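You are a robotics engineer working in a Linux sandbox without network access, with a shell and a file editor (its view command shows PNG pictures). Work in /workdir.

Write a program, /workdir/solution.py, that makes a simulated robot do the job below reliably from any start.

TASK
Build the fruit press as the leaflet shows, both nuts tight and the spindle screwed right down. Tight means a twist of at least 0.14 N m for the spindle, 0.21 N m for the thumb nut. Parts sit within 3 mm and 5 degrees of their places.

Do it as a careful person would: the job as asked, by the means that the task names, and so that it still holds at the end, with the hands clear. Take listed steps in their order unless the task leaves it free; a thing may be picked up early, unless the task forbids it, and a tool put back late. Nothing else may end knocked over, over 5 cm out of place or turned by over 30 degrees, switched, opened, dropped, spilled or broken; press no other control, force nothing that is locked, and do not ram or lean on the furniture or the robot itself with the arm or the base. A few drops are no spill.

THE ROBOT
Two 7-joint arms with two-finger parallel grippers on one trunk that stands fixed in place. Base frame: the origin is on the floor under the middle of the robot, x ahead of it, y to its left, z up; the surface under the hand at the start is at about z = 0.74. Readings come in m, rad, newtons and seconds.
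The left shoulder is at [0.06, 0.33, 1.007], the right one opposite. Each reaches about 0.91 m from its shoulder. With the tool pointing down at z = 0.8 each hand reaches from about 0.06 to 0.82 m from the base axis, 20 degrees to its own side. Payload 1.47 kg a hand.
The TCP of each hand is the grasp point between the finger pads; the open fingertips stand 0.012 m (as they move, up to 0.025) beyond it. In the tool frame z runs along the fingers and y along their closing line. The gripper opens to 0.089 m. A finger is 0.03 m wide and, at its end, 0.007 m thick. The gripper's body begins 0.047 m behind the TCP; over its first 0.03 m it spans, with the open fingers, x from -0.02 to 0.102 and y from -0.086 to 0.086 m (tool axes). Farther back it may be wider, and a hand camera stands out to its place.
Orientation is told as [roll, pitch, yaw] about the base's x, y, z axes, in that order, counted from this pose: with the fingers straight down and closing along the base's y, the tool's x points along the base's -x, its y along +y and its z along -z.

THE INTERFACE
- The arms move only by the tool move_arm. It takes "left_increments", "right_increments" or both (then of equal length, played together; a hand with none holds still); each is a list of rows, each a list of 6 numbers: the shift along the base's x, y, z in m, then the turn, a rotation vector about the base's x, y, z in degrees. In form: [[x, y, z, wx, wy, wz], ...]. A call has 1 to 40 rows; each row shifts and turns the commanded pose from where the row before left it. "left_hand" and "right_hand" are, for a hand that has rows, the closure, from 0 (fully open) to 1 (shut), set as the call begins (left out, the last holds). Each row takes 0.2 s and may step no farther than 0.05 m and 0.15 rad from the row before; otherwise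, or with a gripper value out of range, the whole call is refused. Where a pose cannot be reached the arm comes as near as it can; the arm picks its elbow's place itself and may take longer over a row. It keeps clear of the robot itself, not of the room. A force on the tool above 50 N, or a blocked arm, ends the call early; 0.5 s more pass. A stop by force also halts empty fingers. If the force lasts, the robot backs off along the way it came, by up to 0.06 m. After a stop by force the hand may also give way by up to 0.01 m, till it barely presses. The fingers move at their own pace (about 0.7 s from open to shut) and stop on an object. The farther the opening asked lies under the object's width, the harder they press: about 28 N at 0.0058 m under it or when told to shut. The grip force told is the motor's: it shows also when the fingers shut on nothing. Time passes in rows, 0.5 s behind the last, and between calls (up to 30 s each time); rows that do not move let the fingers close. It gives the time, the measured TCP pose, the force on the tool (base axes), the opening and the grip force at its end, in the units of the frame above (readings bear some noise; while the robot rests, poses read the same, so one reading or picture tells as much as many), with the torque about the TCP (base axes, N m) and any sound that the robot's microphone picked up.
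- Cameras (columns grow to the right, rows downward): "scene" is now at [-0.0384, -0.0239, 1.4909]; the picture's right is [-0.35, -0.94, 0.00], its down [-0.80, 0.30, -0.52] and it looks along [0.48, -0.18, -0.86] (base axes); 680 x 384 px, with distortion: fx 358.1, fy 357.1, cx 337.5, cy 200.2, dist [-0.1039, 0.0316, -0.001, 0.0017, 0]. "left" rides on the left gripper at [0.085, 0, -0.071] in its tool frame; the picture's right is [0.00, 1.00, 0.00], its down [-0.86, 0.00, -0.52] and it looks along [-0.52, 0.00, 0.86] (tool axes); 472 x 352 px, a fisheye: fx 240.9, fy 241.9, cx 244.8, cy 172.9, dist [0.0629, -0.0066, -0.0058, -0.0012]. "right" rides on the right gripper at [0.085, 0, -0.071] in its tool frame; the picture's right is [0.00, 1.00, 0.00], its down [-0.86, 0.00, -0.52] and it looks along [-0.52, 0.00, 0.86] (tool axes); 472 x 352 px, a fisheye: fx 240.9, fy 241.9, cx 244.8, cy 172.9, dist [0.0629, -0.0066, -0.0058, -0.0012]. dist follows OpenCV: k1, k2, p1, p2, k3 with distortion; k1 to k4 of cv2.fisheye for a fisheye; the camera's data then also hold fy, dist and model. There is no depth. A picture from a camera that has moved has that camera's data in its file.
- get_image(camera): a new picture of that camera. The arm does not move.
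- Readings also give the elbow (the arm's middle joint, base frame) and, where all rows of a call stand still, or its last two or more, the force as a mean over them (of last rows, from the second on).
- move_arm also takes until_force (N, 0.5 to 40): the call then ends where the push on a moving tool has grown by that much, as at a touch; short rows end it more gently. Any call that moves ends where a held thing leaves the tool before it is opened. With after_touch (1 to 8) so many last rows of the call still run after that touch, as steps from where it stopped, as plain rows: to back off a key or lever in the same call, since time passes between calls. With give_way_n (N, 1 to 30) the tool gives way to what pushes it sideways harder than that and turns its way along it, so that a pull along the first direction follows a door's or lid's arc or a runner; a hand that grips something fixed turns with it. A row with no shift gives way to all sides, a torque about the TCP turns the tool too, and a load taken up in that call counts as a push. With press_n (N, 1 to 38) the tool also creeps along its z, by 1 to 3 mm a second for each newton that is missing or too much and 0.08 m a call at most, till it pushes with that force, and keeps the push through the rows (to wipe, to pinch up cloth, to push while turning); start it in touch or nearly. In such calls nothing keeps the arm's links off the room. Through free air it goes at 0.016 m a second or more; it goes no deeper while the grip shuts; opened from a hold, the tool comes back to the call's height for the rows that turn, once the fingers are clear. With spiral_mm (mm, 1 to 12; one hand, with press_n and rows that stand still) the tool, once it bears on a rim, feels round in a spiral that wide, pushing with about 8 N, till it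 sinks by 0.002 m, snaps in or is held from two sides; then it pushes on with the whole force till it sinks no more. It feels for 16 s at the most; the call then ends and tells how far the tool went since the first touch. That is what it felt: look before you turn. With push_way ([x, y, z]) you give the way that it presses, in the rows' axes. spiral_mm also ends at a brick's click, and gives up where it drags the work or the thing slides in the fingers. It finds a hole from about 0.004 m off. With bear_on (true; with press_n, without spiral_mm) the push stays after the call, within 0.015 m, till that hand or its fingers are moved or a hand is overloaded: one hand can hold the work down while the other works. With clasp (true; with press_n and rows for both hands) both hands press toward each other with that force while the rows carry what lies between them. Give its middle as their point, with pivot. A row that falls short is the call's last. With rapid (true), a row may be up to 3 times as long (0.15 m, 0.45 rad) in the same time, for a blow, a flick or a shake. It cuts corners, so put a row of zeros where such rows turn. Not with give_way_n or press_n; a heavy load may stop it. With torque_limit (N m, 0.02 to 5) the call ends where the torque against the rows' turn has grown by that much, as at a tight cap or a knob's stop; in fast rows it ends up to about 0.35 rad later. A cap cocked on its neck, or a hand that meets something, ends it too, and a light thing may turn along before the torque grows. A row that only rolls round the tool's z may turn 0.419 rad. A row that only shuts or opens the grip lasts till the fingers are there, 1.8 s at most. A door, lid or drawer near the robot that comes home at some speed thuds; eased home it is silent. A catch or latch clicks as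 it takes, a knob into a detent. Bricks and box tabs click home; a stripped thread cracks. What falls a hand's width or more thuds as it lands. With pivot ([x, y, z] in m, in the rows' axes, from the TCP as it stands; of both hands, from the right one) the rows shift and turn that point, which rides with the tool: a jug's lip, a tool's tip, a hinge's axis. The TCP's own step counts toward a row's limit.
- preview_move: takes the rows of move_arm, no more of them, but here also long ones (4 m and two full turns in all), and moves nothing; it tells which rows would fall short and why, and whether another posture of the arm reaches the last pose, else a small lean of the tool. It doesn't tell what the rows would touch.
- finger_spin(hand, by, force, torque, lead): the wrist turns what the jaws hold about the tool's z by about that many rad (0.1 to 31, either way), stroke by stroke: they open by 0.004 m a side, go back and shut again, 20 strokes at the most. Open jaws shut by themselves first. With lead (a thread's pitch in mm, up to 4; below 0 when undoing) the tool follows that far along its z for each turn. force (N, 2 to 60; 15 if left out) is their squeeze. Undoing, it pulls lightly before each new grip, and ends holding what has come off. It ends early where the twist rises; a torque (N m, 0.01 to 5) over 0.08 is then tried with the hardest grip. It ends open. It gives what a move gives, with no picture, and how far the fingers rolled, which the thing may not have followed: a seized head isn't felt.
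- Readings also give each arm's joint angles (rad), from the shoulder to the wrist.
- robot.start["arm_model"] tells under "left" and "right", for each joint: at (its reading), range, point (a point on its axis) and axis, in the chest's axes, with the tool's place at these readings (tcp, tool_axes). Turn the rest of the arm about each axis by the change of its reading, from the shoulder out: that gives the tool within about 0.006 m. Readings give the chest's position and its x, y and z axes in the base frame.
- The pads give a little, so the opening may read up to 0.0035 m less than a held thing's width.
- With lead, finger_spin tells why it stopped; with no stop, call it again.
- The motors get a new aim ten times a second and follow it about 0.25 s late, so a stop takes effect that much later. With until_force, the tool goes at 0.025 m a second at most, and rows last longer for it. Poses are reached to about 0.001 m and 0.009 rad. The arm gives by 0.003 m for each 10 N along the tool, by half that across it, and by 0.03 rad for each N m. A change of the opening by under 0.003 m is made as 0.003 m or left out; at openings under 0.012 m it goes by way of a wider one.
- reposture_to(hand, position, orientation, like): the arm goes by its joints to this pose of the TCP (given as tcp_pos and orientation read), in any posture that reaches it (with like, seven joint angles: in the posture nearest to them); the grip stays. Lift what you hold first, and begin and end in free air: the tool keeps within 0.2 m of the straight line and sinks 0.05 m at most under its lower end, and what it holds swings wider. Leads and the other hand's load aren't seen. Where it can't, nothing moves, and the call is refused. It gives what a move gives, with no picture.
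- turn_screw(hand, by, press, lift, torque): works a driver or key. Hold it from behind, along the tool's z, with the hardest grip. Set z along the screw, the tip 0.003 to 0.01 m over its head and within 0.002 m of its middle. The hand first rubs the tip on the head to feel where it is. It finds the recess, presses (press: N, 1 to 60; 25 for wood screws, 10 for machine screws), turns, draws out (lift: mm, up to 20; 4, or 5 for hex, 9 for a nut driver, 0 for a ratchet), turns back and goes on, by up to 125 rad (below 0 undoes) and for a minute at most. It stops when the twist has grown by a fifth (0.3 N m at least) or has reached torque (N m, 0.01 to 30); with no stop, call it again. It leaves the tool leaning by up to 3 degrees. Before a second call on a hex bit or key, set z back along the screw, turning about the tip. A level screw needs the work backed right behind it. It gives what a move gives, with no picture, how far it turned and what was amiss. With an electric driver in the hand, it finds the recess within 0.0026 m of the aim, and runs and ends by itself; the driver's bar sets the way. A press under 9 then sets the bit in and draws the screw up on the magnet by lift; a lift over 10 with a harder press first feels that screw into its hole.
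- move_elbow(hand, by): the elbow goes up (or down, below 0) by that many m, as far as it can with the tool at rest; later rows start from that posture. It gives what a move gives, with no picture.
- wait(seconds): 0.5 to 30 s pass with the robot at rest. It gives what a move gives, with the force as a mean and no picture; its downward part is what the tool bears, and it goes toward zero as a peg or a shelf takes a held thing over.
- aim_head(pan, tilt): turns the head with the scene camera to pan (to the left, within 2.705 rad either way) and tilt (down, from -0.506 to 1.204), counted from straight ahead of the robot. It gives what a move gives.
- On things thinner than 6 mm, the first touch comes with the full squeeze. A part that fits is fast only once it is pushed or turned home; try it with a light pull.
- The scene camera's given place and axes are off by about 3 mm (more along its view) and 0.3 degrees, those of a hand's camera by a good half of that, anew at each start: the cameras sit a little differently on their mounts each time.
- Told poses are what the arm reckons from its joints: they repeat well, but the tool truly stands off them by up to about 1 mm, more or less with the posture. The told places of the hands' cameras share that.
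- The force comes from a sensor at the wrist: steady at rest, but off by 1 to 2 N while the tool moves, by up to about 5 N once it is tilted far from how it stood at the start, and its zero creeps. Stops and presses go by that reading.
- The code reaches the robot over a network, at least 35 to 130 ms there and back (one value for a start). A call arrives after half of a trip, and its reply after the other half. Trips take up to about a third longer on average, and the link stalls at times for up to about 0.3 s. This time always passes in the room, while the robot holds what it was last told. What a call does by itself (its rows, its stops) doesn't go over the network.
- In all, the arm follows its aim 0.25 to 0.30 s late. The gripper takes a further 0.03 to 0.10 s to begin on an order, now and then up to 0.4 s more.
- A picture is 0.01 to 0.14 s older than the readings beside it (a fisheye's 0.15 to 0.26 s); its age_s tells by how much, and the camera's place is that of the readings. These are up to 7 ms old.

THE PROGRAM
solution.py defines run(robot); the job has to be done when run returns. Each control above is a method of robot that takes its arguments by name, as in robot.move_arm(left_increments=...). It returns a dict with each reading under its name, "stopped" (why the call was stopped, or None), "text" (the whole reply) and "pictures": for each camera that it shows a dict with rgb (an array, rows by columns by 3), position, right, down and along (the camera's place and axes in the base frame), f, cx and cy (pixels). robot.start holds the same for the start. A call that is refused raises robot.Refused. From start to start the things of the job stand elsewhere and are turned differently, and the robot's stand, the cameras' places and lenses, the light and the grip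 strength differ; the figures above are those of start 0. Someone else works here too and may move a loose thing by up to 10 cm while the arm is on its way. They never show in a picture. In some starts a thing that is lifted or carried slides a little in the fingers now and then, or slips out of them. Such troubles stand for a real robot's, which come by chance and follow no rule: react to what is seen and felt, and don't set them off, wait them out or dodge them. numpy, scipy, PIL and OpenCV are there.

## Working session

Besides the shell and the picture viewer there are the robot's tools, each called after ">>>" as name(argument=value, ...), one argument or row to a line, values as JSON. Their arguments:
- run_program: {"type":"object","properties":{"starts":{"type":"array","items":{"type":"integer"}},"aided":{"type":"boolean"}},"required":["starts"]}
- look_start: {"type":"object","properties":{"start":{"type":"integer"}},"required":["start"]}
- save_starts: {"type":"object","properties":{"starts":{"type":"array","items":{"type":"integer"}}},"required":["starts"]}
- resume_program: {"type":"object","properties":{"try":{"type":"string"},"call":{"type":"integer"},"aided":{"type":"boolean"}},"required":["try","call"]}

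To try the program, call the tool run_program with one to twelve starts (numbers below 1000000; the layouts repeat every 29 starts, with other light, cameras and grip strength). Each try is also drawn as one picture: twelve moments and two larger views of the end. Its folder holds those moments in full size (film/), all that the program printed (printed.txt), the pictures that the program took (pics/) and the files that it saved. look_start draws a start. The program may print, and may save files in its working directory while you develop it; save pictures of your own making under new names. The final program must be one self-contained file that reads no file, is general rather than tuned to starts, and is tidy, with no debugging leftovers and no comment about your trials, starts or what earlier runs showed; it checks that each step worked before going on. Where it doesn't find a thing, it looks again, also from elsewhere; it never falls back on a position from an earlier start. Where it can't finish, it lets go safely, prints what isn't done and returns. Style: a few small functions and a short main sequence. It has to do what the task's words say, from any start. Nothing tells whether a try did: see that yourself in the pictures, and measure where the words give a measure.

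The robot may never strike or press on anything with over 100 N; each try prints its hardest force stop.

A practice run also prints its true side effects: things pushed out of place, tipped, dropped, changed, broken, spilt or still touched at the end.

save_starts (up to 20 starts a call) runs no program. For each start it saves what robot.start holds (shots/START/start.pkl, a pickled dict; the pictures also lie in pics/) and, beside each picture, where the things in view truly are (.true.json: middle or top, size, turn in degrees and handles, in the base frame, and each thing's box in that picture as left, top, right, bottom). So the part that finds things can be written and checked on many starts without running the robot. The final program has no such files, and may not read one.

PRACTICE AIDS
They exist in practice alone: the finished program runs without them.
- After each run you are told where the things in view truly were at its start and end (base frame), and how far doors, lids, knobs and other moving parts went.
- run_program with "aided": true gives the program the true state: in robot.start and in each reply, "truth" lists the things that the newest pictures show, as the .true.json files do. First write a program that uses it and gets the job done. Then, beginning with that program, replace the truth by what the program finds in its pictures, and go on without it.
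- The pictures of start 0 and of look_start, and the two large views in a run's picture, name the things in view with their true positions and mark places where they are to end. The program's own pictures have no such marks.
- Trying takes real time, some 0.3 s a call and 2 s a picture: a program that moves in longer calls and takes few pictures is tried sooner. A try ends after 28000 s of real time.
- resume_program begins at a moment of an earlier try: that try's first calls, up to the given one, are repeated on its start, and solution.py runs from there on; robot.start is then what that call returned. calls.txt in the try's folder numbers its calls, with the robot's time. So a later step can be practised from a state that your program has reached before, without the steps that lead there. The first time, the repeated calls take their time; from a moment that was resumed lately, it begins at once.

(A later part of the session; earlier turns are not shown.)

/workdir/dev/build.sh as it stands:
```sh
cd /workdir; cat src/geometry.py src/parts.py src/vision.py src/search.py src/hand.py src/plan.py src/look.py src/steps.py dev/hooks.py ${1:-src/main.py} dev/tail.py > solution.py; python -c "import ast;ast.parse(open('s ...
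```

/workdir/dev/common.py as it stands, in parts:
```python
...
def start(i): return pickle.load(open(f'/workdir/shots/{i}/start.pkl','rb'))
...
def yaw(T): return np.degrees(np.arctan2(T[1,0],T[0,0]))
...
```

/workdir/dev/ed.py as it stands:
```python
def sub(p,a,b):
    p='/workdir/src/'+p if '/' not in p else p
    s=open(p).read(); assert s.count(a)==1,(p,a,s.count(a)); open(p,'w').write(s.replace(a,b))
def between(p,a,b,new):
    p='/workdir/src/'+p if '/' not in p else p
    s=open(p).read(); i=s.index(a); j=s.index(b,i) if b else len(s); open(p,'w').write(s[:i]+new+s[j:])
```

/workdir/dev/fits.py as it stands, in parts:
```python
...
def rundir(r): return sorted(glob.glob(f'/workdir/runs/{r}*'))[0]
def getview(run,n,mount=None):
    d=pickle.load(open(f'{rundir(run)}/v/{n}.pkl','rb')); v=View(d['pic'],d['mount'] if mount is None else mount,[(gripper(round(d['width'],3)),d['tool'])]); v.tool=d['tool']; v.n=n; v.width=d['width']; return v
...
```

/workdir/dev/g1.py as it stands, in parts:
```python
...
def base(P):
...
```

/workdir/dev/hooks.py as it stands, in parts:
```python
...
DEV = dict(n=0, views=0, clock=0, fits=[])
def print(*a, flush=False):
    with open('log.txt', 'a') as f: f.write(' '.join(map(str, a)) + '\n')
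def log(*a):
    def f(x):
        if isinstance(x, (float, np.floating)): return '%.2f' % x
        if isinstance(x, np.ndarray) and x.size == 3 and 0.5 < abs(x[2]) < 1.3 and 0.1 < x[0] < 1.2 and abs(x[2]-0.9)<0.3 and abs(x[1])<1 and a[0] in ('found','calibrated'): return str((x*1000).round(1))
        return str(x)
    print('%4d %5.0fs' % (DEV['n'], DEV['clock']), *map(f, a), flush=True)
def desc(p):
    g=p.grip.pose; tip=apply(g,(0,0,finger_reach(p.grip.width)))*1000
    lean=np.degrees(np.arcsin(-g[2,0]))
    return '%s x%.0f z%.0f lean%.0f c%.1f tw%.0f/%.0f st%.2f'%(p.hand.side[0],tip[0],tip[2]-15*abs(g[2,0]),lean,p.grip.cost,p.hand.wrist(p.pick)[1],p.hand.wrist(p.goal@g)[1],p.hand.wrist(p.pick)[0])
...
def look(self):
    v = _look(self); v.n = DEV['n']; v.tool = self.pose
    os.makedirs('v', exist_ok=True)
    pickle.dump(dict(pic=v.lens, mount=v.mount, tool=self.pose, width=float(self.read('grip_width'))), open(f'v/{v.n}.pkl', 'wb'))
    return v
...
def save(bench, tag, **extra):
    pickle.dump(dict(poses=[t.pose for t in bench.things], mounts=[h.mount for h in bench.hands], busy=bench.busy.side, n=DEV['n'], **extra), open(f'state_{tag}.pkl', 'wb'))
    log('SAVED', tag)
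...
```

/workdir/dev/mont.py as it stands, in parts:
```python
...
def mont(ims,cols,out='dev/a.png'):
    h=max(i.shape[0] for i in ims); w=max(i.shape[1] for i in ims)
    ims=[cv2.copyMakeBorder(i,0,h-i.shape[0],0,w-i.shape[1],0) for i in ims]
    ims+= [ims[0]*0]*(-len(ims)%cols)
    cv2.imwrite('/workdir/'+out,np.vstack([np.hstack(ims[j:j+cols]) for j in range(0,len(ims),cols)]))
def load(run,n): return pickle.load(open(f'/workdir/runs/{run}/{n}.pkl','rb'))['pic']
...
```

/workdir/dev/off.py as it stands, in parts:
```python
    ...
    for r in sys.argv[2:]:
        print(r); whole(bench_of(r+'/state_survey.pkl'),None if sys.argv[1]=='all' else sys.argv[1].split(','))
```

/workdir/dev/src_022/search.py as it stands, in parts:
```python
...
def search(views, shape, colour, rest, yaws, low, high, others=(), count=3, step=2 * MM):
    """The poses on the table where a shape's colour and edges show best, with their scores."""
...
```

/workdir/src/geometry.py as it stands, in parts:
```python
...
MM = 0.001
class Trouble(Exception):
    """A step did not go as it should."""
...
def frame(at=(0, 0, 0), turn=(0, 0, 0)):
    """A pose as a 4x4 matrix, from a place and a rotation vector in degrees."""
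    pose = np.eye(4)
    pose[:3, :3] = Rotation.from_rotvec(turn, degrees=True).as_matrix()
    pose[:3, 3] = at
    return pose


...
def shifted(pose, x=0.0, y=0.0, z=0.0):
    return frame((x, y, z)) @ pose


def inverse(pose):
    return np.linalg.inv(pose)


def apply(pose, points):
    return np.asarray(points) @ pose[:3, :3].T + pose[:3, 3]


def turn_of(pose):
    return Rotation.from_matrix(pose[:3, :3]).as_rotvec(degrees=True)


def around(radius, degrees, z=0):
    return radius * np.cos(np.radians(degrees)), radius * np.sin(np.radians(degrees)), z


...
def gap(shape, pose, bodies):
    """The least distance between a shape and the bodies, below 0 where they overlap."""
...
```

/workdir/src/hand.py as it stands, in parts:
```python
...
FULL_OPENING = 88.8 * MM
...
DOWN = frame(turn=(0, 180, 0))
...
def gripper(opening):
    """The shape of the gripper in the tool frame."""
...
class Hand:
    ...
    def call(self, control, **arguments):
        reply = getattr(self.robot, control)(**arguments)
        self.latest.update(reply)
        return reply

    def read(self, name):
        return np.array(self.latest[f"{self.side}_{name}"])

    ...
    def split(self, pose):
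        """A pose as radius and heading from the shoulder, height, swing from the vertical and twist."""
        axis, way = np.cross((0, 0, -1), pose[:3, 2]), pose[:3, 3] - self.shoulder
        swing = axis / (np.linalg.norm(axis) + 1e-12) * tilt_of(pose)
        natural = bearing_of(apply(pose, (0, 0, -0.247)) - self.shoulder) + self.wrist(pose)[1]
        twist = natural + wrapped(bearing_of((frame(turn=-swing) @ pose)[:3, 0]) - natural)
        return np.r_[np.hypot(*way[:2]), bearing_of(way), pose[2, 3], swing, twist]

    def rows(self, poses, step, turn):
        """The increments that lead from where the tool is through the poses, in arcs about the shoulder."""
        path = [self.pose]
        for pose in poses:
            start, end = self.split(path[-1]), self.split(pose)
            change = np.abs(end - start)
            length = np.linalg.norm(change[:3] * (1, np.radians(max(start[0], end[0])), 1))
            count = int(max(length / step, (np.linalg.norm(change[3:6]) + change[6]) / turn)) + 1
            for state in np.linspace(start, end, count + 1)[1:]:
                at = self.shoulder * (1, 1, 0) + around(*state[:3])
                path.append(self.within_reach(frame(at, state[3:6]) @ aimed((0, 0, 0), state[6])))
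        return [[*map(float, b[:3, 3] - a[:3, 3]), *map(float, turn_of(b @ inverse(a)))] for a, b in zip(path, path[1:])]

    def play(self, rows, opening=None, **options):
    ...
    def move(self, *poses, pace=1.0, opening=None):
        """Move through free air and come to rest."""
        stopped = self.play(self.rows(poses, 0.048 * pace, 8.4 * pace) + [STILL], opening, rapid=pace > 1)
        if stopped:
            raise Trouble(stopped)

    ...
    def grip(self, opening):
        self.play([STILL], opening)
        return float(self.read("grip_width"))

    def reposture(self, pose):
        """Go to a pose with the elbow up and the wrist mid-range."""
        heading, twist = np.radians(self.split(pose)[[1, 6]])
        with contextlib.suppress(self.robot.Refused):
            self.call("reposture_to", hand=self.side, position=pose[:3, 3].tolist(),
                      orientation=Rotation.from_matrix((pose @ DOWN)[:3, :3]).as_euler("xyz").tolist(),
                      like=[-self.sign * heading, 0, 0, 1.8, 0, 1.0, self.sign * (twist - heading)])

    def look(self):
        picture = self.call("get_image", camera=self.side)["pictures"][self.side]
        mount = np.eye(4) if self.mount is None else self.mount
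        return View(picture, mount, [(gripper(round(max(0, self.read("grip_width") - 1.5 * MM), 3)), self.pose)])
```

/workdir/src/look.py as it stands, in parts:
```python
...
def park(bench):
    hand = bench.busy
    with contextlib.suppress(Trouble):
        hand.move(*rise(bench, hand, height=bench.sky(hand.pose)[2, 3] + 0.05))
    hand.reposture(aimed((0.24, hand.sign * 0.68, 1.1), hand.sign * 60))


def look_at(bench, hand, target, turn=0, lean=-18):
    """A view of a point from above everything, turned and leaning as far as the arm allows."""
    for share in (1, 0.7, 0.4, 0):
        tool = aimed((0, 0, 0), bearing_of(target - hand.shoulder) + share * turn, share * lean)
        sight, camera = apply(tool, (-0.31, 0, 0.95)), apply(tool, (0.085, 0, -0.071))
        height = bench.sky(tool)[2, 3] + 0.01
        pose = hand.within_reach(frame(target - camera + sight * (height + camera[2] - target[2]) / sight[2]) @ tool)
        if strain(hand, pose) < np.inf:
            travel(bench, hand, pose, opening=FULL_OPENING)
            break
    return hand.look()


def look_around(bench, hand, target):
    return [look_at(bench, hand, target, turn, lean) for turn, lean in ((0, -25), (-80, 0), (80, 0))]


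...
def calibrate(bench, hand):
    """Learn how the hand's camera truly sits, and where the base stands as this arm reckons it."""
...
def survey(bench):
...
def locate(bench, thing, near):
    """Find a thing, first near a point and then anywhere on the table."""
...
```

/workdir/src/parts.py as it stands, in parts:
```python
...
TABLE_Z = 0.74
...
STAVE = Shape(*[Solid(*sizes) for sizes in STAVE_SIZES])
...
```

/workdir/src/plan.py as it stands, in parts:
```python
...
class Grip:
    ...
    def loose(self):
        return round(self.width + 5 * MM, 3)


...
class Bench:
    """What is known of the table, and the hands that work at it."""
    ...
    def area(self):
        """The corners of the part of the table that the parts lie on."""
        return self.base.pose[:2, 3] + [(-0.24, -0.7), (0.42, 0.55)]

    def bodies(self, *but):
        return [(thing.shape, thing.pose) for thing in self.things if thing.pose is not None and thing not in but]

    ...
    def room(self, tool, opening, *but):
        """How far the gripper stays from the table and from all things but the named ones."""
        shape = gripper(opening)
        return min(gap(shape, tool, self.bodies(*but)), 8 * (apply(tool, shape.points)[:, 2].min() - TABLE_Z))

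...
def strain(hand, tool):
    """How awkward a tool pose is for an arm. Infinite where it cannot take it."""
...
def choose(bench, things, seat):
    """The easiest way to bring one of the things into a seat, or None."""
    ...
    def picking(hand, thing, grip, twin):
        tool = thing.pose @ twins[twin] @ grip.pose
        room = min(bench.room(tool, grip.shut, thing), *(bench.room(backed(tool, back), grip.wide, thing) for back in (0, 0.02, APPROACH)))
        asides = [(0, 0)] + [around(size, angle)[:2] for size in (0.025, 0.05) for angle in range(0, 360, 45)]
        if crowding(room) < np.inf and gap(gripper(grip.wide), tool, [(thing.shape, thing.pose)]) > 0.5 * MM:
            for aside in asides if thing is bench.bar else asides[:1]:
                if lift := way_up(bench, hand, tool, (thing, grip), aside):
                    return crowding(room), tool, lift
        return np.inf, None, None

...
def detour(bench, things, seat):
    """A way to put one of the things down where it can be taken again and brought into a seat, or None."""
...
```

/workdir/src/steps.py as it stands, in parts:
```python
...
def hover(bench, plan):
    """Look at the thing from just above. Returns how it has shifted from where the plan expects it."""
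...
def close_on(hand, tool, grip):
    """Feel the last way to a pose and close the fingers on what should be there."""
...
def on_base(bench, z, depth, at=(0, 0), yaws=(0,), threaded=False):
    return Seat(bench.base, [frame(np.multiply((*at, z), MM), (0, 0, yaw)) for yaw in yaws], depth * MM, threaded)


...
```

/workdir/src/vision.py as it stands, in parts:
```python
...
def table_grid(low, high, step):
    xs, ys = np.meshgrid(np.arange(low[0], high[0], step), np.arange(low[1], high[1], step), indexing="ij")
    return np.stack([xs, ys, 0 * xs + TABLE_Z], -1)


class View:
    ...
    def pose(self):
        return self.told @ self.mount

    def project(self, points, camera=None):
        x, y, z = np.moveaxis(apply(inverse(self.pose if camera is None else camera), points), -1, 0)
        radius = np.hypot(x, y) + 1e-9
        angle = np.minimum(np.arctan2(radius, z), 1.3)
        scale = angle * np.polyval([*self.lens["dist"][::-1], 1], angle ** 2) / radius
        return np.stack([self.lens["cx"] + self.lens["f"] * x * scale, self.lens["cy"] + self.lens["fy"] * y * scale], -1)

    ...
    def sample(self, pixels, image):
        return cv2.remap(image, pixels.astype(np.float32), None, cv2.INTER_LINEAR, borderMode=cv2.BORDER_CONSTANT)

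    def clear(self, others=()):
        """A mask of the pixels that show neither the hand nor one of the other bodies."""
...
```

View /workdir/dev/a.png

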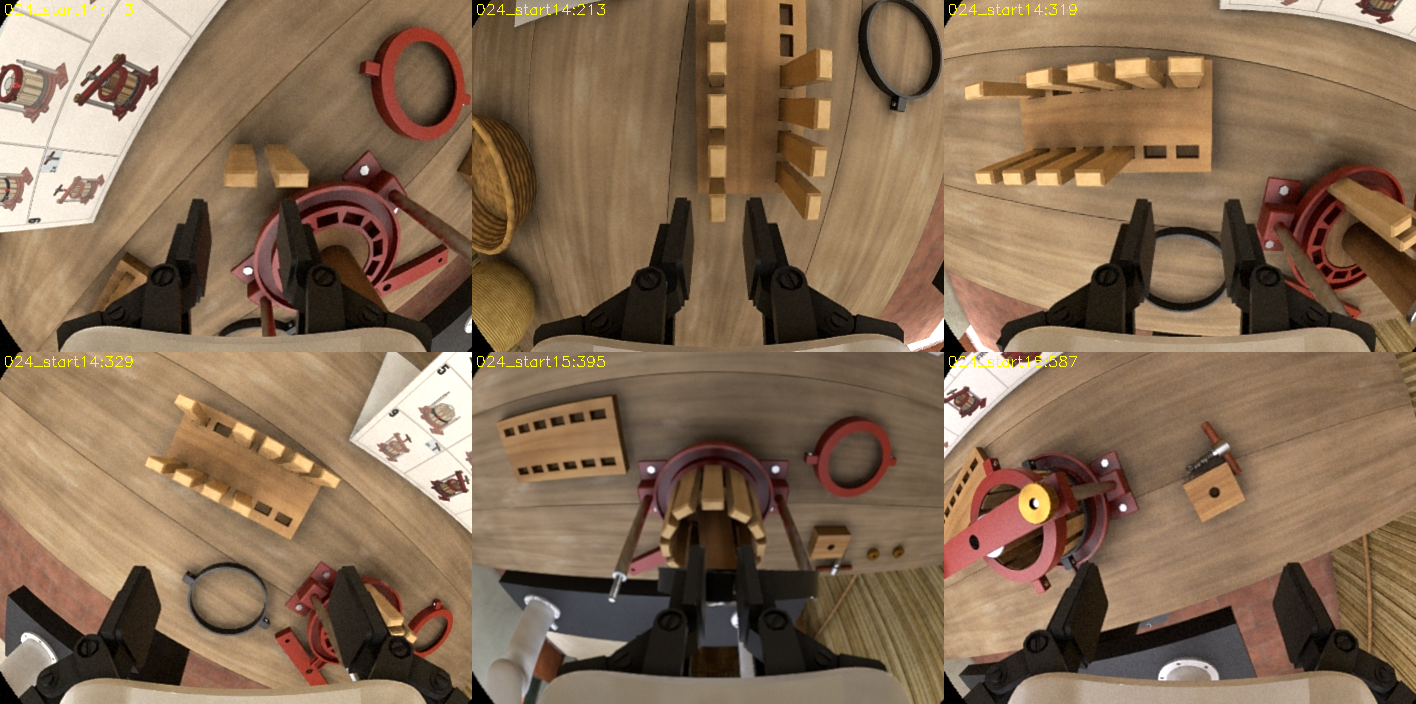

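```bash
cd /workdir; for r in 024_start15 024_start10 024_start20 024_start16 024_start12 023_start2; do n=$(grep "PLAN black" runs/$r/log.txt | tail -1 | awk '{print $1}'); [ $r = 024_start15 ] && n=387; echo $r $(grep "PLAN black" runs/$r/log.txt | head -1| cut -c50-); sed -n "$((n+3)),$((n+12))p" runs/$r/trace.txt | grep -A2 "_hand': 1.0" | sed -E 's/^([0-9]+) .*-> (\[[^]]*\]) O[^]]*\] (F[^]]*\] M[^]]*\] w[0-9.]*).*/\1 \2 \3/'; grep "in hand black" runs/$r/log.txt | head -1 | cut -c1-90; done; grep -h "gripper_force\|grip force" runs/024_start15/calls.txt | head -2; sed -n 392,394p runs/024_start15/calls.txt | cut -c1-300; echo; tail -12 runs/024_start13/log.txt | cut -c1-150; grep PLAN runs/024_start13/log.txt | tail -2; tail -2 runs/024_start13/trace.txt | cut -c1-250
```

```text
024_start15 x82 z2 lean10 c0.3 tw118/-12 st0.54
392 [0.3867, 0.2218, 0.7681] F[-0.6, 0.7, 0.0] M[-0.11, -0.03, -0.02] w0.014
393 [0.3857, 0.2208, 0.9977] F[-0.3, 0.5, -1.7] M[-0.09, 0.07, -0.03] w0.014
394 [0.5652, -0.2246, 1.0181] F[27.3, -1.5, 19.0] M[-0.38, -0.31, 0.48] w0.0172
 421   655s in hand black hoop 0.69 foot [-1.44 -1.11 -0.89] [ 0.28 -0.52  0.57] TRUE [ 0.
024_start10 x82 z2 lean10 c0.3 tw38/-17 st0.58
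424 [0.3317, 0.2265, 0.7687] F[0.2, -0.4, 0.0] M[0.21, 0.04, -0.01] w0.014
425 [0.3315, 0.2269, 0.9981] F[0.0, -0.6, -2.2] M[0.18, 0.02, -0.02] w0.014
426 [0.5523, -0.1706, 0.9977] F[0.0, -0.3, -2.2] M[0.06, -0.11, -0.01] w0.014
 431   654s in hand black hoop 0.64 foot [-0.26 -0.7  -1.03] [0.1  0.02 0.25] TRUE [-0.33 
024_start20 x82 z2 lean10 c0.3 tw13/-24 st0.62
379 [0.3307, 0.2639, 0.7683] F[-0.9, 0.6, 1.1] M[-0.13, -0.13, 0.05] w0.014
380 [0.3183, 0.2344, 0.9981] F[-0.7, 0.4, -0.9] M[0.06, -0.12, 0.05] w0.014
381 [0.5022, -0.1215, 0.9976] F[-0.7, 0.4, -0.5] M[-0.08, -0.25, 0.03] w0.014
 386   634s in hand black hoop 0.65 foot [ 0.75 -0.88 -0.28] [ 0.41 -0.4   0.42] TRUE [-0.
024_start16 x82 z2 lean10 c0.3 tw30/-7 st0.59
387 [0.366, 0.223, 0.769] F[0.2, -0.2, 0.4] M[0.11, -0.01, 0.02] w0.0139
388 [0.3632, 0.2182, 0.9975] F[-0.1, -0.7, -1.5] M[0.25, -0.01, -0.01] w0.0139
389 [0.551, -0.2713, 0.9971] F[-0.3, -0.6, -1.1] M[0.1, -0.19, -0.03] w0.0139
 394   599s in hand black hoop 0.67 foot [ 0.44 -0.63 -1.13] [ 0.35 -0.33  0.09] TRUE [ 0.
024_start12 x82 z2 lean10 c0.3 tw18/-19 st0.61
 443   709s in hand black hoop 0.70 foot [0.51 0.28 0.99] [-0.66 -0.38 -0.3 ] TRUE [-1.72 
023_start2 x82 z2 lean10 c0.3 tw58/-122 st0.29
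428 655.5 move_arm {'left_increments': 1, 'left_hand': 1.0} -> [0.404, 0.2877, 0.7687] F[0.0, 0.0, -0.4] M[-0.11, -0.04, -0.02] w0.014 q[0.353, 0.082, -0.276, 2.606, 0.312, 0.571, 0.794]  [("left joints allow a turn about the tool's z of", [3.84, -2.269])]
429 658.7 move_arm {'left_increments': 13, 'rapid': False} -> [0.4029, 0.2883, 0.9979] F[0.2, 0.0, -2.2] M[0.08, -0.04, -0.01] w0.014 q[0.351, -0.389, -0.283, 2.313, 0.049, 1.285, 1.075]  [("left joints allow a turn about the tool's z of", [5.411, -2.094])]
 435   669s in hand black hoop 0.69 foot [0.46 0.01 1.29] [-0.63 -0.2  -0.05] TRUE [ 0.63 
392 597.9 s move_arm
393 601.3 s move_arm
394 607.7 s move_arm

    reply = self.call("move_arm", **{f"{self.side}_increments": rows[first:first + 40]}, **options)
  File "solution.py", line 1208, in call
    r = _call(self, control, **k)
  File "solution.py", line 435, in call
    reply = getattr(self.robot, control)(**arguments)
           ~~~~~~~~~~~~^^
Refused: row 4 steps farther than a row can; nothing moved

 222   357s PLAN stave base [27.5  47.63 34.  ] l x0 z99 lean0 c1.7 tw85/13 st0.45
 248   395s PLAN stave base [ 47.63 -27.5   34.  ] l x8 z99 lean0 c2.1 tw92/-73 st0.52
270 429.9 move_arm {'left_increments': 2, 'rapid': False} -> [0.5084, -0.1554, 0.9202] O[-0.009, -0.023, 1.044] F[-0.4, 0.0, -0.7] M[0.0, -0.07, 0.01] w0.012 q[0.735, 0.733, 0.164, 1.134, -0.14, 1.281, -1.201]  [("left joints allow a turn about the t
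271 432.3 move_arm {'left_increments': 9, 'until_force': 3} -> [0.5083, -0.1547, 0.9112] O[-0.019, -0.016, 1.045] F[-0.2, -0.1, -0.7] M[0.0, -0.05, 0.01] w0.012 q[0.726, 0.721, 0.166, 1.182, -0.138, 1.236, -1.201] stopped in row 9 (left hand): the fo
```

```bash
cd /workdir; cat > dev/top.py <<'E'
import sys; sys.path.insert(0,'/workdir/dev')
from fits import *
ims=[]
for r in sys.argv[2:]:
    s=pickle.load(open(rundir(r)+'/state_survey.pkl','rb')); base=s['poses'][1]
    ns=sorted(int(os.path.basename(f)[:-4]) for f in glob.glob(rundir(r)+'/v/*.pkl'))[:12]
    grid=table_grid((0.0,-1.2),(1.25,0.8),0.005); acc=0; tot=1e-9
    for n in ns:
        v=getview(r,n); px=v.project(grid); way=v.pose[:3,3]-grid
        w=v.sample(px,v.clear())*(way[...,2]/np.linalg.norm(way,axis=-1))**8
        acc=acc+w[...,None]*v.sample(px,v.image); tot=tot+w
    im=np.clip(acc/tot[...,None]*1.3,0,255).astype(np.uint8)[::-1,::-1,::-1].copy()
    P=lambda x,y:(int((0.8-y)/0.005),int((1.25-x)/0.005))
    for y in (-1.0,-0.5,0,0.5): cv2.line(im,P(0,y),P(0.05,y),(255,255,0))
    cv2.line(im,P(0,base[1,3]-0.72),P(1.25,base[1,3]-0.72),(0,0,255)); cv2.circle(im,P(0.24,-0.68),3,(0,255,0),-1); cv2.circle(im,P(0.24,0.68),3,(0,255,0),-1)
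    cv2.putText(im,'%s %.2f %.2f %.0f'%(r[-7:],base[0,3],base[1,3],yaw(base)),(3,14),0,0.5,(0,255,255),1); ims.append(im)
mont(ims,int(sys.argv[1]))
E
python dev/top.py 4 024_start9 024_start10 024_start11 024_start12 024_start13 024_start14 024_start15 024_start16 024_start17 024_start18 024_start19 024_start20
```

```text
(no output)
```

View /workdir/dev/a.png

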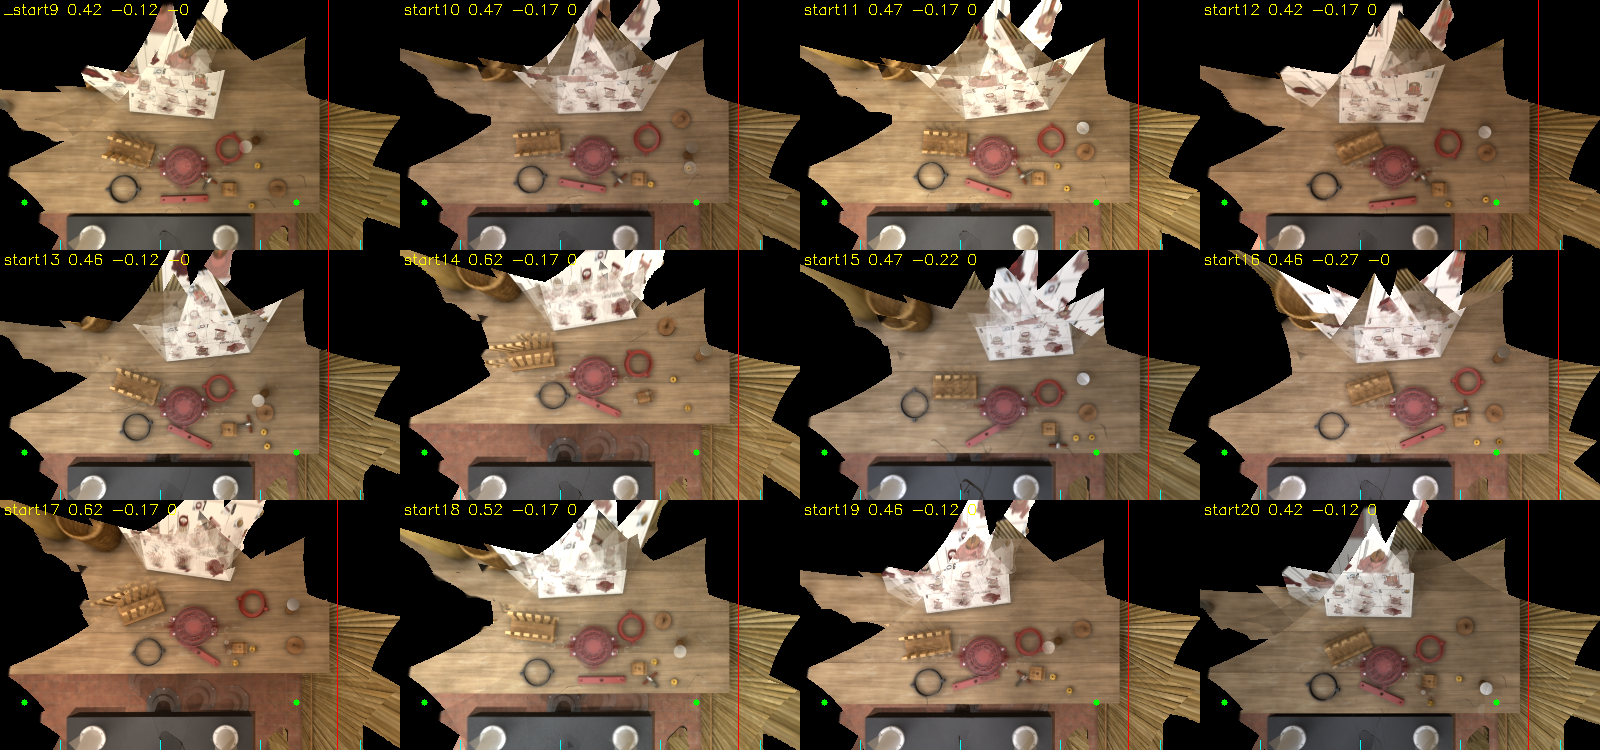

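```bash
cd /workdir; for r in 18 19; do grep "passed its limit" runs/024_start$r/trace.txt | cut -c1-170; done; python - <<'E'
import sys; sys.path.insert(0,'dev')
from fits import *
import re
for r,by in ((18,-0.17),(19,-0.12)):
  for l in open(f'runs/024_start{r}/trace.txt'):
    if 'passed its limit' in l:
        p=eval(re.search(r'-> (\[[^]]*\])',l)[1]); o=eval(re.search(r' O(\[[^]]*\])',l)[1])
        T=frame(p,Rotation.from_euler('xyz',o).as_rotvec(degrees=True))@DOWN
        pts=apply(T,gripper(FULL_OPENING).points); print(r,pts[pts[:,1].argmin()],pts[:,1].min()-by)
P={}
for f in sorted(glob.glob('runs/*/state_survey.pkl')):
    s=pickle.load(open(f,'rb')); n=int(f.split('start')[1].split('/')[0])%29
    if len(s['poses'])>=23: P[n]=np.array([p[:2,3]-s['poses'][1][:2,3] for p in s['poses']])
print(sorted(P)); A=np.array(list(P.values()))
for i,n in [(0,'leaf'),(2,'rack'),(15,'black'),(16,'red'),(17,'bar'),(18,'block'),(19,'plate'),(20,'holder'),(21,'nut'),(22,'nut'),(23,'spindle')]: print(n,A[:,i].min(0),A[:,i].max(0))
E
```

```text
256 421.5 move_arm {'left_increments': 1, 'left_hand': 0.8085585585585585} -> [0.5442, -0.1244, 0.8965] O[-0.017, -0.003, 2.627] F[-0.1, 0.3, 0.1] M[-0.05, -0.01, -0.02] 
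368 614.4 move_arm {'right_increments': 8, 'rapid': True, 'right_hand': 0.0} -> [0.5559, -0.8926, 1.0057] O[0.105, 0.363, 2.4] F[1.8, 2.6, 0.8] M[-0.12, 0.07, -0.05] w0.0
361 568.9 move_arm {'right_increments': 8, 'rapid': True, 'right_hand': 0.0} -> [0.5466, -0.8301, 1.0112] O[0.011, 0.37, 2.343] F[-0.1, 0.1, 1.5] M[0.05, 0.01, 0.02] w0.0
18 [ 0.5104 -0.207   0.9649] -0.037019547261322644
18 [ 0.6034 -0.9471  1.1037] -0.7771309542055157
19 [ 0.5863 -0.8913  1.1088] -0.7713350399269198
[0, 1, 2, 3, 4, 5, 6, 7, 8, 9, 10, 11, 12, 13, 14, 15, 16, 17, 18, 19, 20]
leaf [ 0.2028 -0.1391] [0.2625 0.373 ]
rack [0.0511 0.17  ] [0.1304 0.3043]
black [-0.1297  0.2013] [0.0077 0.4412]
red [ 0.0364 -0.2946] [ 0.1557 -0.1368]
bar [-0.1796 -0.0438] [0.1322 0.0904]
block [-0.2017 -0.5241] [ 0.2371 -0.3462]
plate [-0.1726 -0.5593] [ 0.2445 -0.3456]
holder [-0.1595 -0.2662] [-0.0633 -0.1939]
nut [-0.193  -0.4754] [ 0.0063 -0.2084]
nut [-0.1931 -0.4678] [ 0.0007 -0.2373]
spindle [-0.2037 -0.3207] [ 0.0015 -0.0923]
```

```bash
cd /workdir; sed -n '/^ *29[0-9] .*PLAN/,$p' runs/024_start9/log.txt | grep -vE "mouth|anchor|gripped|^  File|^    |^$" | sed -E 's/ +/ /g; s/\[ /[/g; s/ \]/]/g; s/TRUE.*//' | cut -c1-135 | head -50; sed -n 254,257p runs/024_start18/trace.txt | sed -E 's/ q\[[^]]*\]//' | cut -c1-260
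```

```text
 294 486s PLAN stave base [47.63 -27.5 34.] r x-4 z99 lean0 c1.7 tw29/36 st0.57
 296 492s hover rack 0.47 [0.13 0.43 0.] [0. 0. -0.01]
stave: stopped in row 10 (right hand): the held thing left the tool; the commanded pose is now the measured one
 309 511s lies at stave 0.63 [-0.33 0.52 1.05] [-0.08 0.06 -1.52]
 309 511s PLAN stave base [47.63 -27.5 34.] r x-8 z99 lean0 c2.1 tw28/36 st0.57
 311 518s hover rack 0.48 [-0.03 0.19 0.] [0. 0. -0.02]
 324 534s in hand stave 0.71 foot [0.44 -0.29 -0.83] [0.41 -0.27 -0.57] 
 333 546s touch [1.1 -0.06 1.82] [-0.1 0.1 -0.1] 12.00
 336 549s sits stave 0.79 [-0.24 -0.05 1.44] [-0.37 0.2 0.66]
 336 549s PLAN stave base [27.5 -47.63 34.] r x0 z99 lean0 c1.7 tw22/7 st0.57
 338 554s hover rack 0.50 [-0.79 -1.61 0.] [0. 0. 0.05]
 349 568s in hand stave 0.46 foot [15.48 -1.87 3.1] [-0.7 -7.44 -0.75] 
 357 576s in hand stave 0.23 foot [-0.23 -1.52 0.74] [-1.34 0.51 0.51] 
 363 580s in hand stave 0.22 foot [4.49 -1.35 0.71] [-1.22 -1.98 0.47] 
 369 584s in hand stave 0.23 foot [3.29 -1.29 0.81] [-1.19 -1.35 0.5] 
 375 589s in hand stave 0.26 foot [-2.47 -1.4 0.96] [-1.16 1.61 0.47] 
 381 593s in hand stave 0.26 foot [3.48 -1.54 0.37] [-1.28 -1.47 0.65] 
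stave: the stave does not go in
 392 619s lies at stave 0.36 [0.56 -0.21 2.6] [-0.52 -0.99 -3.46]
 394 624s found stave 1.16+0.79 [512.98 -218.29 746.4] t92 1.02+0.77 [522.06 -142.67 751.28] t90
 400 635s found stave 1.13+0.73 [513.67 -218.14 744.6] t90 1.00+0.69 [523.23 -143.42 750.33] t90
 400 635s PLAN stave base [27.5 -47.63 34.] r x0 z99 lean0 c1.7 tw23/7 st0.54
 402 642s hover rack 0.62 [1.05 0.91 0.] [0. 0. -0.41]
 412 654s in hand stave 0.65 foot [2.64 0.29 -1.22] [0.56 -0.62 -0.18] 
 421 667s touch [0.47 0.67 0.08] [-1.8 -0.1 5.8] 12.00
 424 669s sits stave 0.71 [-0.45 0.21 -0.07] [-0.11 0.15 0.54]
 424 669s PLAN stave base [-27.5 47.63 34.] r x-4 z99 lean0 c1.7 tw32/-8 st0.51
 426 675s hover rack 0.67 [0.34 -0.48 0.] [0. 0. 0.2]
 438 689s in hand stave 0.76 foot [1.34 1.81 -2.46] [1.36 -0.85 -1.81] 
 447 702s touch [0.3 0.48 -1.2] [-2. -1. 6.1] 12.00
 450 704s sits stave 0.77 [-0.33 -0.22 0.5] [-0.1 0.31 0.17]
 450 704s PLAN stave base [-47.63 27.5 34.] r x-4 z99 lean0 c1.7 tw26/23 st0.48
 452 710s hover rack 0.66 [0.16 0.58 0.] [0. 0. -0.16]
 463 722s in hand stave 0.78 foot [-0.83 0.78 -0.04] [1. 0.27 -1.15] 
 472 735s touch [0.15 0.17 0.58] [0.1 0.5 0.4] 12.00
 475 737s sits stave 0.64 [2. -1.32 -0.32] [-0.38 -1.42 1.17]
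 475 737s PLAN stave base [-55. 0. 34.] r x-4 z99 lean0 c1.7 tw25/56 st0.51
 477 743s hover rack 0.64 [-0.08 -0. 0.] [0. 0. -0.1]
 489 757s in hand stave 0.85 foot [-0.74 0.48 -0.65] [0.96 -0.37 0.03] 
 498 770s touch [0.13 0. -0.69] [-0.2 0.1 0.6] 12.00
 501 773s sits stave 0.67 [2.69 -0.51 -0.85] [-0.06 -1.57 0.67]
Traceback (most recent call last):
<run_path>.Trouble: there is no way to grip the stave
254 418.8 move_arm {'left_increments': 8, 'until_force': 3} -> [0.5443, -0.1243, 0.9073] O[-0.019, -0.003, 2.626] F[-0.2, 0.2, -0.2] M[0.01, -0.03, -0.02] w0.012  [("left joints allow a turn about the tool's z of", [3.491, -3.142])]
255 420.5 move_arm {'left_increments': 5, 'until_force': 8} -> [0.5441, -0.1242, 0.8973] O[-0.019, -0.003, 2.626] F[-0.4, 0.6, 2.5] M[0.01, 0.01, -0.01] w0.012  [("left joints allow a turn about the tool's z of", [3.491, -3.142])]
256 421.5 move_arm {'left_increments': 1, 'left_hand': 0.8085585585585585} -> [0.5442, -0.1244, 0.8965] O[-0.017, -0.003, 2.627] F[-0.1, 0.3, 0.1] M[-0.05, -0.01, -0.02] w0.0169 stopped in row 1 (left hand): the force on the tool passed its limit at 50 N (the 
257 422.7 move_arm {'left_increments': 3, 'rapid': False} -> [0.5439, -0.1236, 0.9364] O[-0.019, -0.003, 2.627] F[-0.3, 0.1, -0.2] M[-0.02, -0.04, -0.02] w0.0169  [("left joints allow a turn about the tool's z of", [3.491, -3.142]), ('stops so far', '1, the ha
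```

```bash
cd /workdir; cp -r src dev/src_024; cat > /tmp/e.py <<'E'
import sys; sys.path.insert(0,'/workdir/dev')
from ed import *
H,P,L,S='src/hand.py','src/plan.py','src/look.py','src/steps.py'
sub(H,'''        reply = getattr(self.robot, control)(**arguments)
        self.latest.update(reply)''','''        try:
            reply = getattr(self.robot, control)(**arguments)
        except self.robot.Refused as refusal:
            raise Trouble(f"{control} was refused: {refusal}") from refusal
        self.latest.update(reply)''')
sub(H,"contextlib.suppress(self.robot.Refused)","contextlib.suppress(Trouble)")
sub(H,'''        return [[*map(float, b[:3, 3] - a[:3, 3]), *map(float, turn_of(b @ inverse(a)))] for a, b in zip(path, path[1:])]
''','''        rows = [np.r_[(b - a)[:3, 3], turn_of(b @ inverse(a))] for a, b in zip(path, path[1:])]
        parts = [int(np.linalg.norm(row[:3]) / (1.03 * step + MM / 4)) + 1 for row in rows]
        return [(row / count).tolist() for row, count in zip(rows, parts) for _ in range(count)]
''')
sub(P,"self.width + 5 * MM","self.width + 4 * MM")
sub(P,"[(-0.24, -0.7), (0.42, 0.55)]","[(-0.24, -0.67), (0.42, 0.55)]")
between(P,'        """How far the gripper stays from the table','    def sky','''        """How far the gripper stays from the table, the wall at its right end and all things but the named ones."""
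        shape = gripper(opening)
        _, right, low = apply(tool, shape.points).min(0)
        return min(gap(shape, tool, self.bodies(*but)), 8 * (low - TABLE_Z), right - self.area[0, 1] + 0.06)

''')
sub(P,"room = min(bench.room(tool, grip.shut, thing), *(","room = min(bench.room(tool, grip.shut - 3 * MM, thing), *(")
sub(L,"0.68, 1.1)","0.63, 1.1)")
sub(L,"        if strain(hand, pose) < np.inf:\n","        if strain(hand, pose) < np.inf and bench.room(pose, FULL_OPENING) > 15 * MM:\n")
sub('dev/hooks.py',"width=float(self.read('grip_width')))","width=float(self.read('grip_width')), truth=self.latest.get('truth'))")
E
cat dev/ed.py; python /tmp/e.py; sed -n '/def room/,/def sky/p' src/plan.py
cat > dev/m_drop.py <<'E'

def drop(bench, things, seat, rng, tag):
    plan = choose(bench, things, seat) or detour(bench, things, seat)
    if plan is None: return log('no plan', things[0].name)
    hand, thing = plan.hand, plan.thing
    log("PLAN", thing.name, plan.seat.anchor.name, plan.place[:3, 3] / MM, desc(plan))
    if hand.mount is None: calibrate(bench, hand)
    change = hover(bench, plan)
    close_on(hand, change @ plan.pick, plan.grip)
    old = thing.pose
    thing.pose = None
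    share = rng.uniform(0.2, 1.35)
    top = change @ plan.lift[-1]
    dz = (top - hand.pose)[2, 3] * min(1, share)
    way = (plan.goal - old)[:3, 3] * (1, 1, 0); way /= np.linalg.norm(way)
    hand.move(*[change @ p for p in plan.lift if (p - plan.pick)[2, 3] <= dz + 1e-3][-1:], pace=0.6)
    tilt = rng.normal(size=2) * rng.choice([1, 4]) * (dz > 0.05)
    hand.move(shifted(hand.pose, *(way * max(0, share - 1) * 0.25)) @ frame(turn=(*tilt, 0)), pace=0.6)
    near = hand.pose[:3, 3] * (1, 1, 0) + (0, 0, TABLE_Z)
    hand.grip(plan.grip.loose + 0.002)
    hand.call('wait', seconds=1.0)
    views = look_around(bench, bench.right, near + (0, 0, 0.03)) + [look_at(bench, bench.right, near)]
    save(bench, f'drop{tag}', views=[v.n for v in views], near=near, old=old, index=bench.things.index(thing), dz=dz, tilt=tilt, share=share)
    T = {tuple(t['centre']): t for v in views for t in pickle.load(open(f'v/{v.n}.pkl', 'rb'))['truth'] if thing.name.split()[-1] in t['name']}
    known = [(t.pose @ t.middle)[:3, 3] for t in bench.things if t.pose is not None and t.name == thing.name] + DEV.setdefault('lost', [])
    new = [t for c, t in T.items() if all(np.linalg.norm(np.array(c) - k) > 0.008 for k in known)]
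    log('DROPPED', thing.name, 'dz %.0f share %.2f tilt %.1f' % (dz * 1000, share, np.hypot(*tilt)), [(t['name'], t['centre'], t['yaw'], t.get('tilt')) for t in new])
    for t in new:
        if thing.shape is STAVE and t.get('tilt', 0) < 2 and thing.pose is None:
            thing.pose = frame(t['centre'], (0, 0, t['yaw'])) @ inverse(thing.middle)
        elif thing.shape is STAVE: DEV['lost'].append(np.array(t['centre']))
    return thing


def run(robot):
    bench = Bench(robot)
    rng = np.random.default_rng(int(abs(robot.start['right_tcp_pos'][0]) * 1e6) + int(robot.start['pictures']['scene']['rgb'].sum()))
    survey(bench)
    save(bench, "survey")
    locate(bench, bench.rack, bench.rack.pose[:3, 3])
    loose = list(bench.staves)
    jobs = [([bench.block], on_base(bench, 48, 28)), ([bench.plate], on_base(bench, 34, 16))] + [(loose, on_base(bench, 34, 16, around(55, 180)[:2], [270]))] * 7
    jobs += [([bench.nuts[0]], on_base(bench, 208, 6, (0, -100))), ([bench.nuts[1]], on_base(bench, 208, 6, (0, 100))), ([bench.bar], on_base(bench, 184, 30, yaws=[90])),
             ([bench.black_hoop], on_base(bench, 50, 94)), ([bench.red_hoop], on_base(bench, 126, 18))]
    for n, (things, seat) in enumerate(jobs):
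        try:
            thing = drop(bench, things, seat, rng, n)
            if thing in loose: loose.remove(thing)
        except Trouble as t:
            log('TROUBLE', t); bench.mishaps = [1]
            if things is loose: loose[:] = [s for s in loose if s.pose is not None]; loose.remove(max(loose, key=lambda s: np.linalg.norm(s.pose[:3, 3] - bench.right.shoulder)))
            bench.busy.grip(0.04)
E
sh dev/build.sh dev/m_drop.py
```

```text
def sub(p,a,b):
    p='/workdir/src/'+p if '/' not in p else p
    s=open(p).read(); assert s.count(a)==1,(p,a,s.count(a)); open(p,'w').write(s.replace(a,b))
def between(p,a,b,new):
    p='/workdir/src/'+p if '/' not in p else p
    s=open(p).read(); i=s.index(a); j=s.index(b,i) if b else len(s); open(p,'w').write(s[:i]+new+s[j:])
    def room(self, tool, opening, *but):
        """How far the gripper stays from the table, the wall at its right end and all things but the named ones."""
        shape = gripper(opening)
        _, right, low = apply(tool, shape.points).min(0)
        return min(gap(shape, tool, self.bodies(*but)), 8 * (low - TABLE_Z), right - self.area[0, 1] + 0.06)

    def sky(self, tool, load=None):
```

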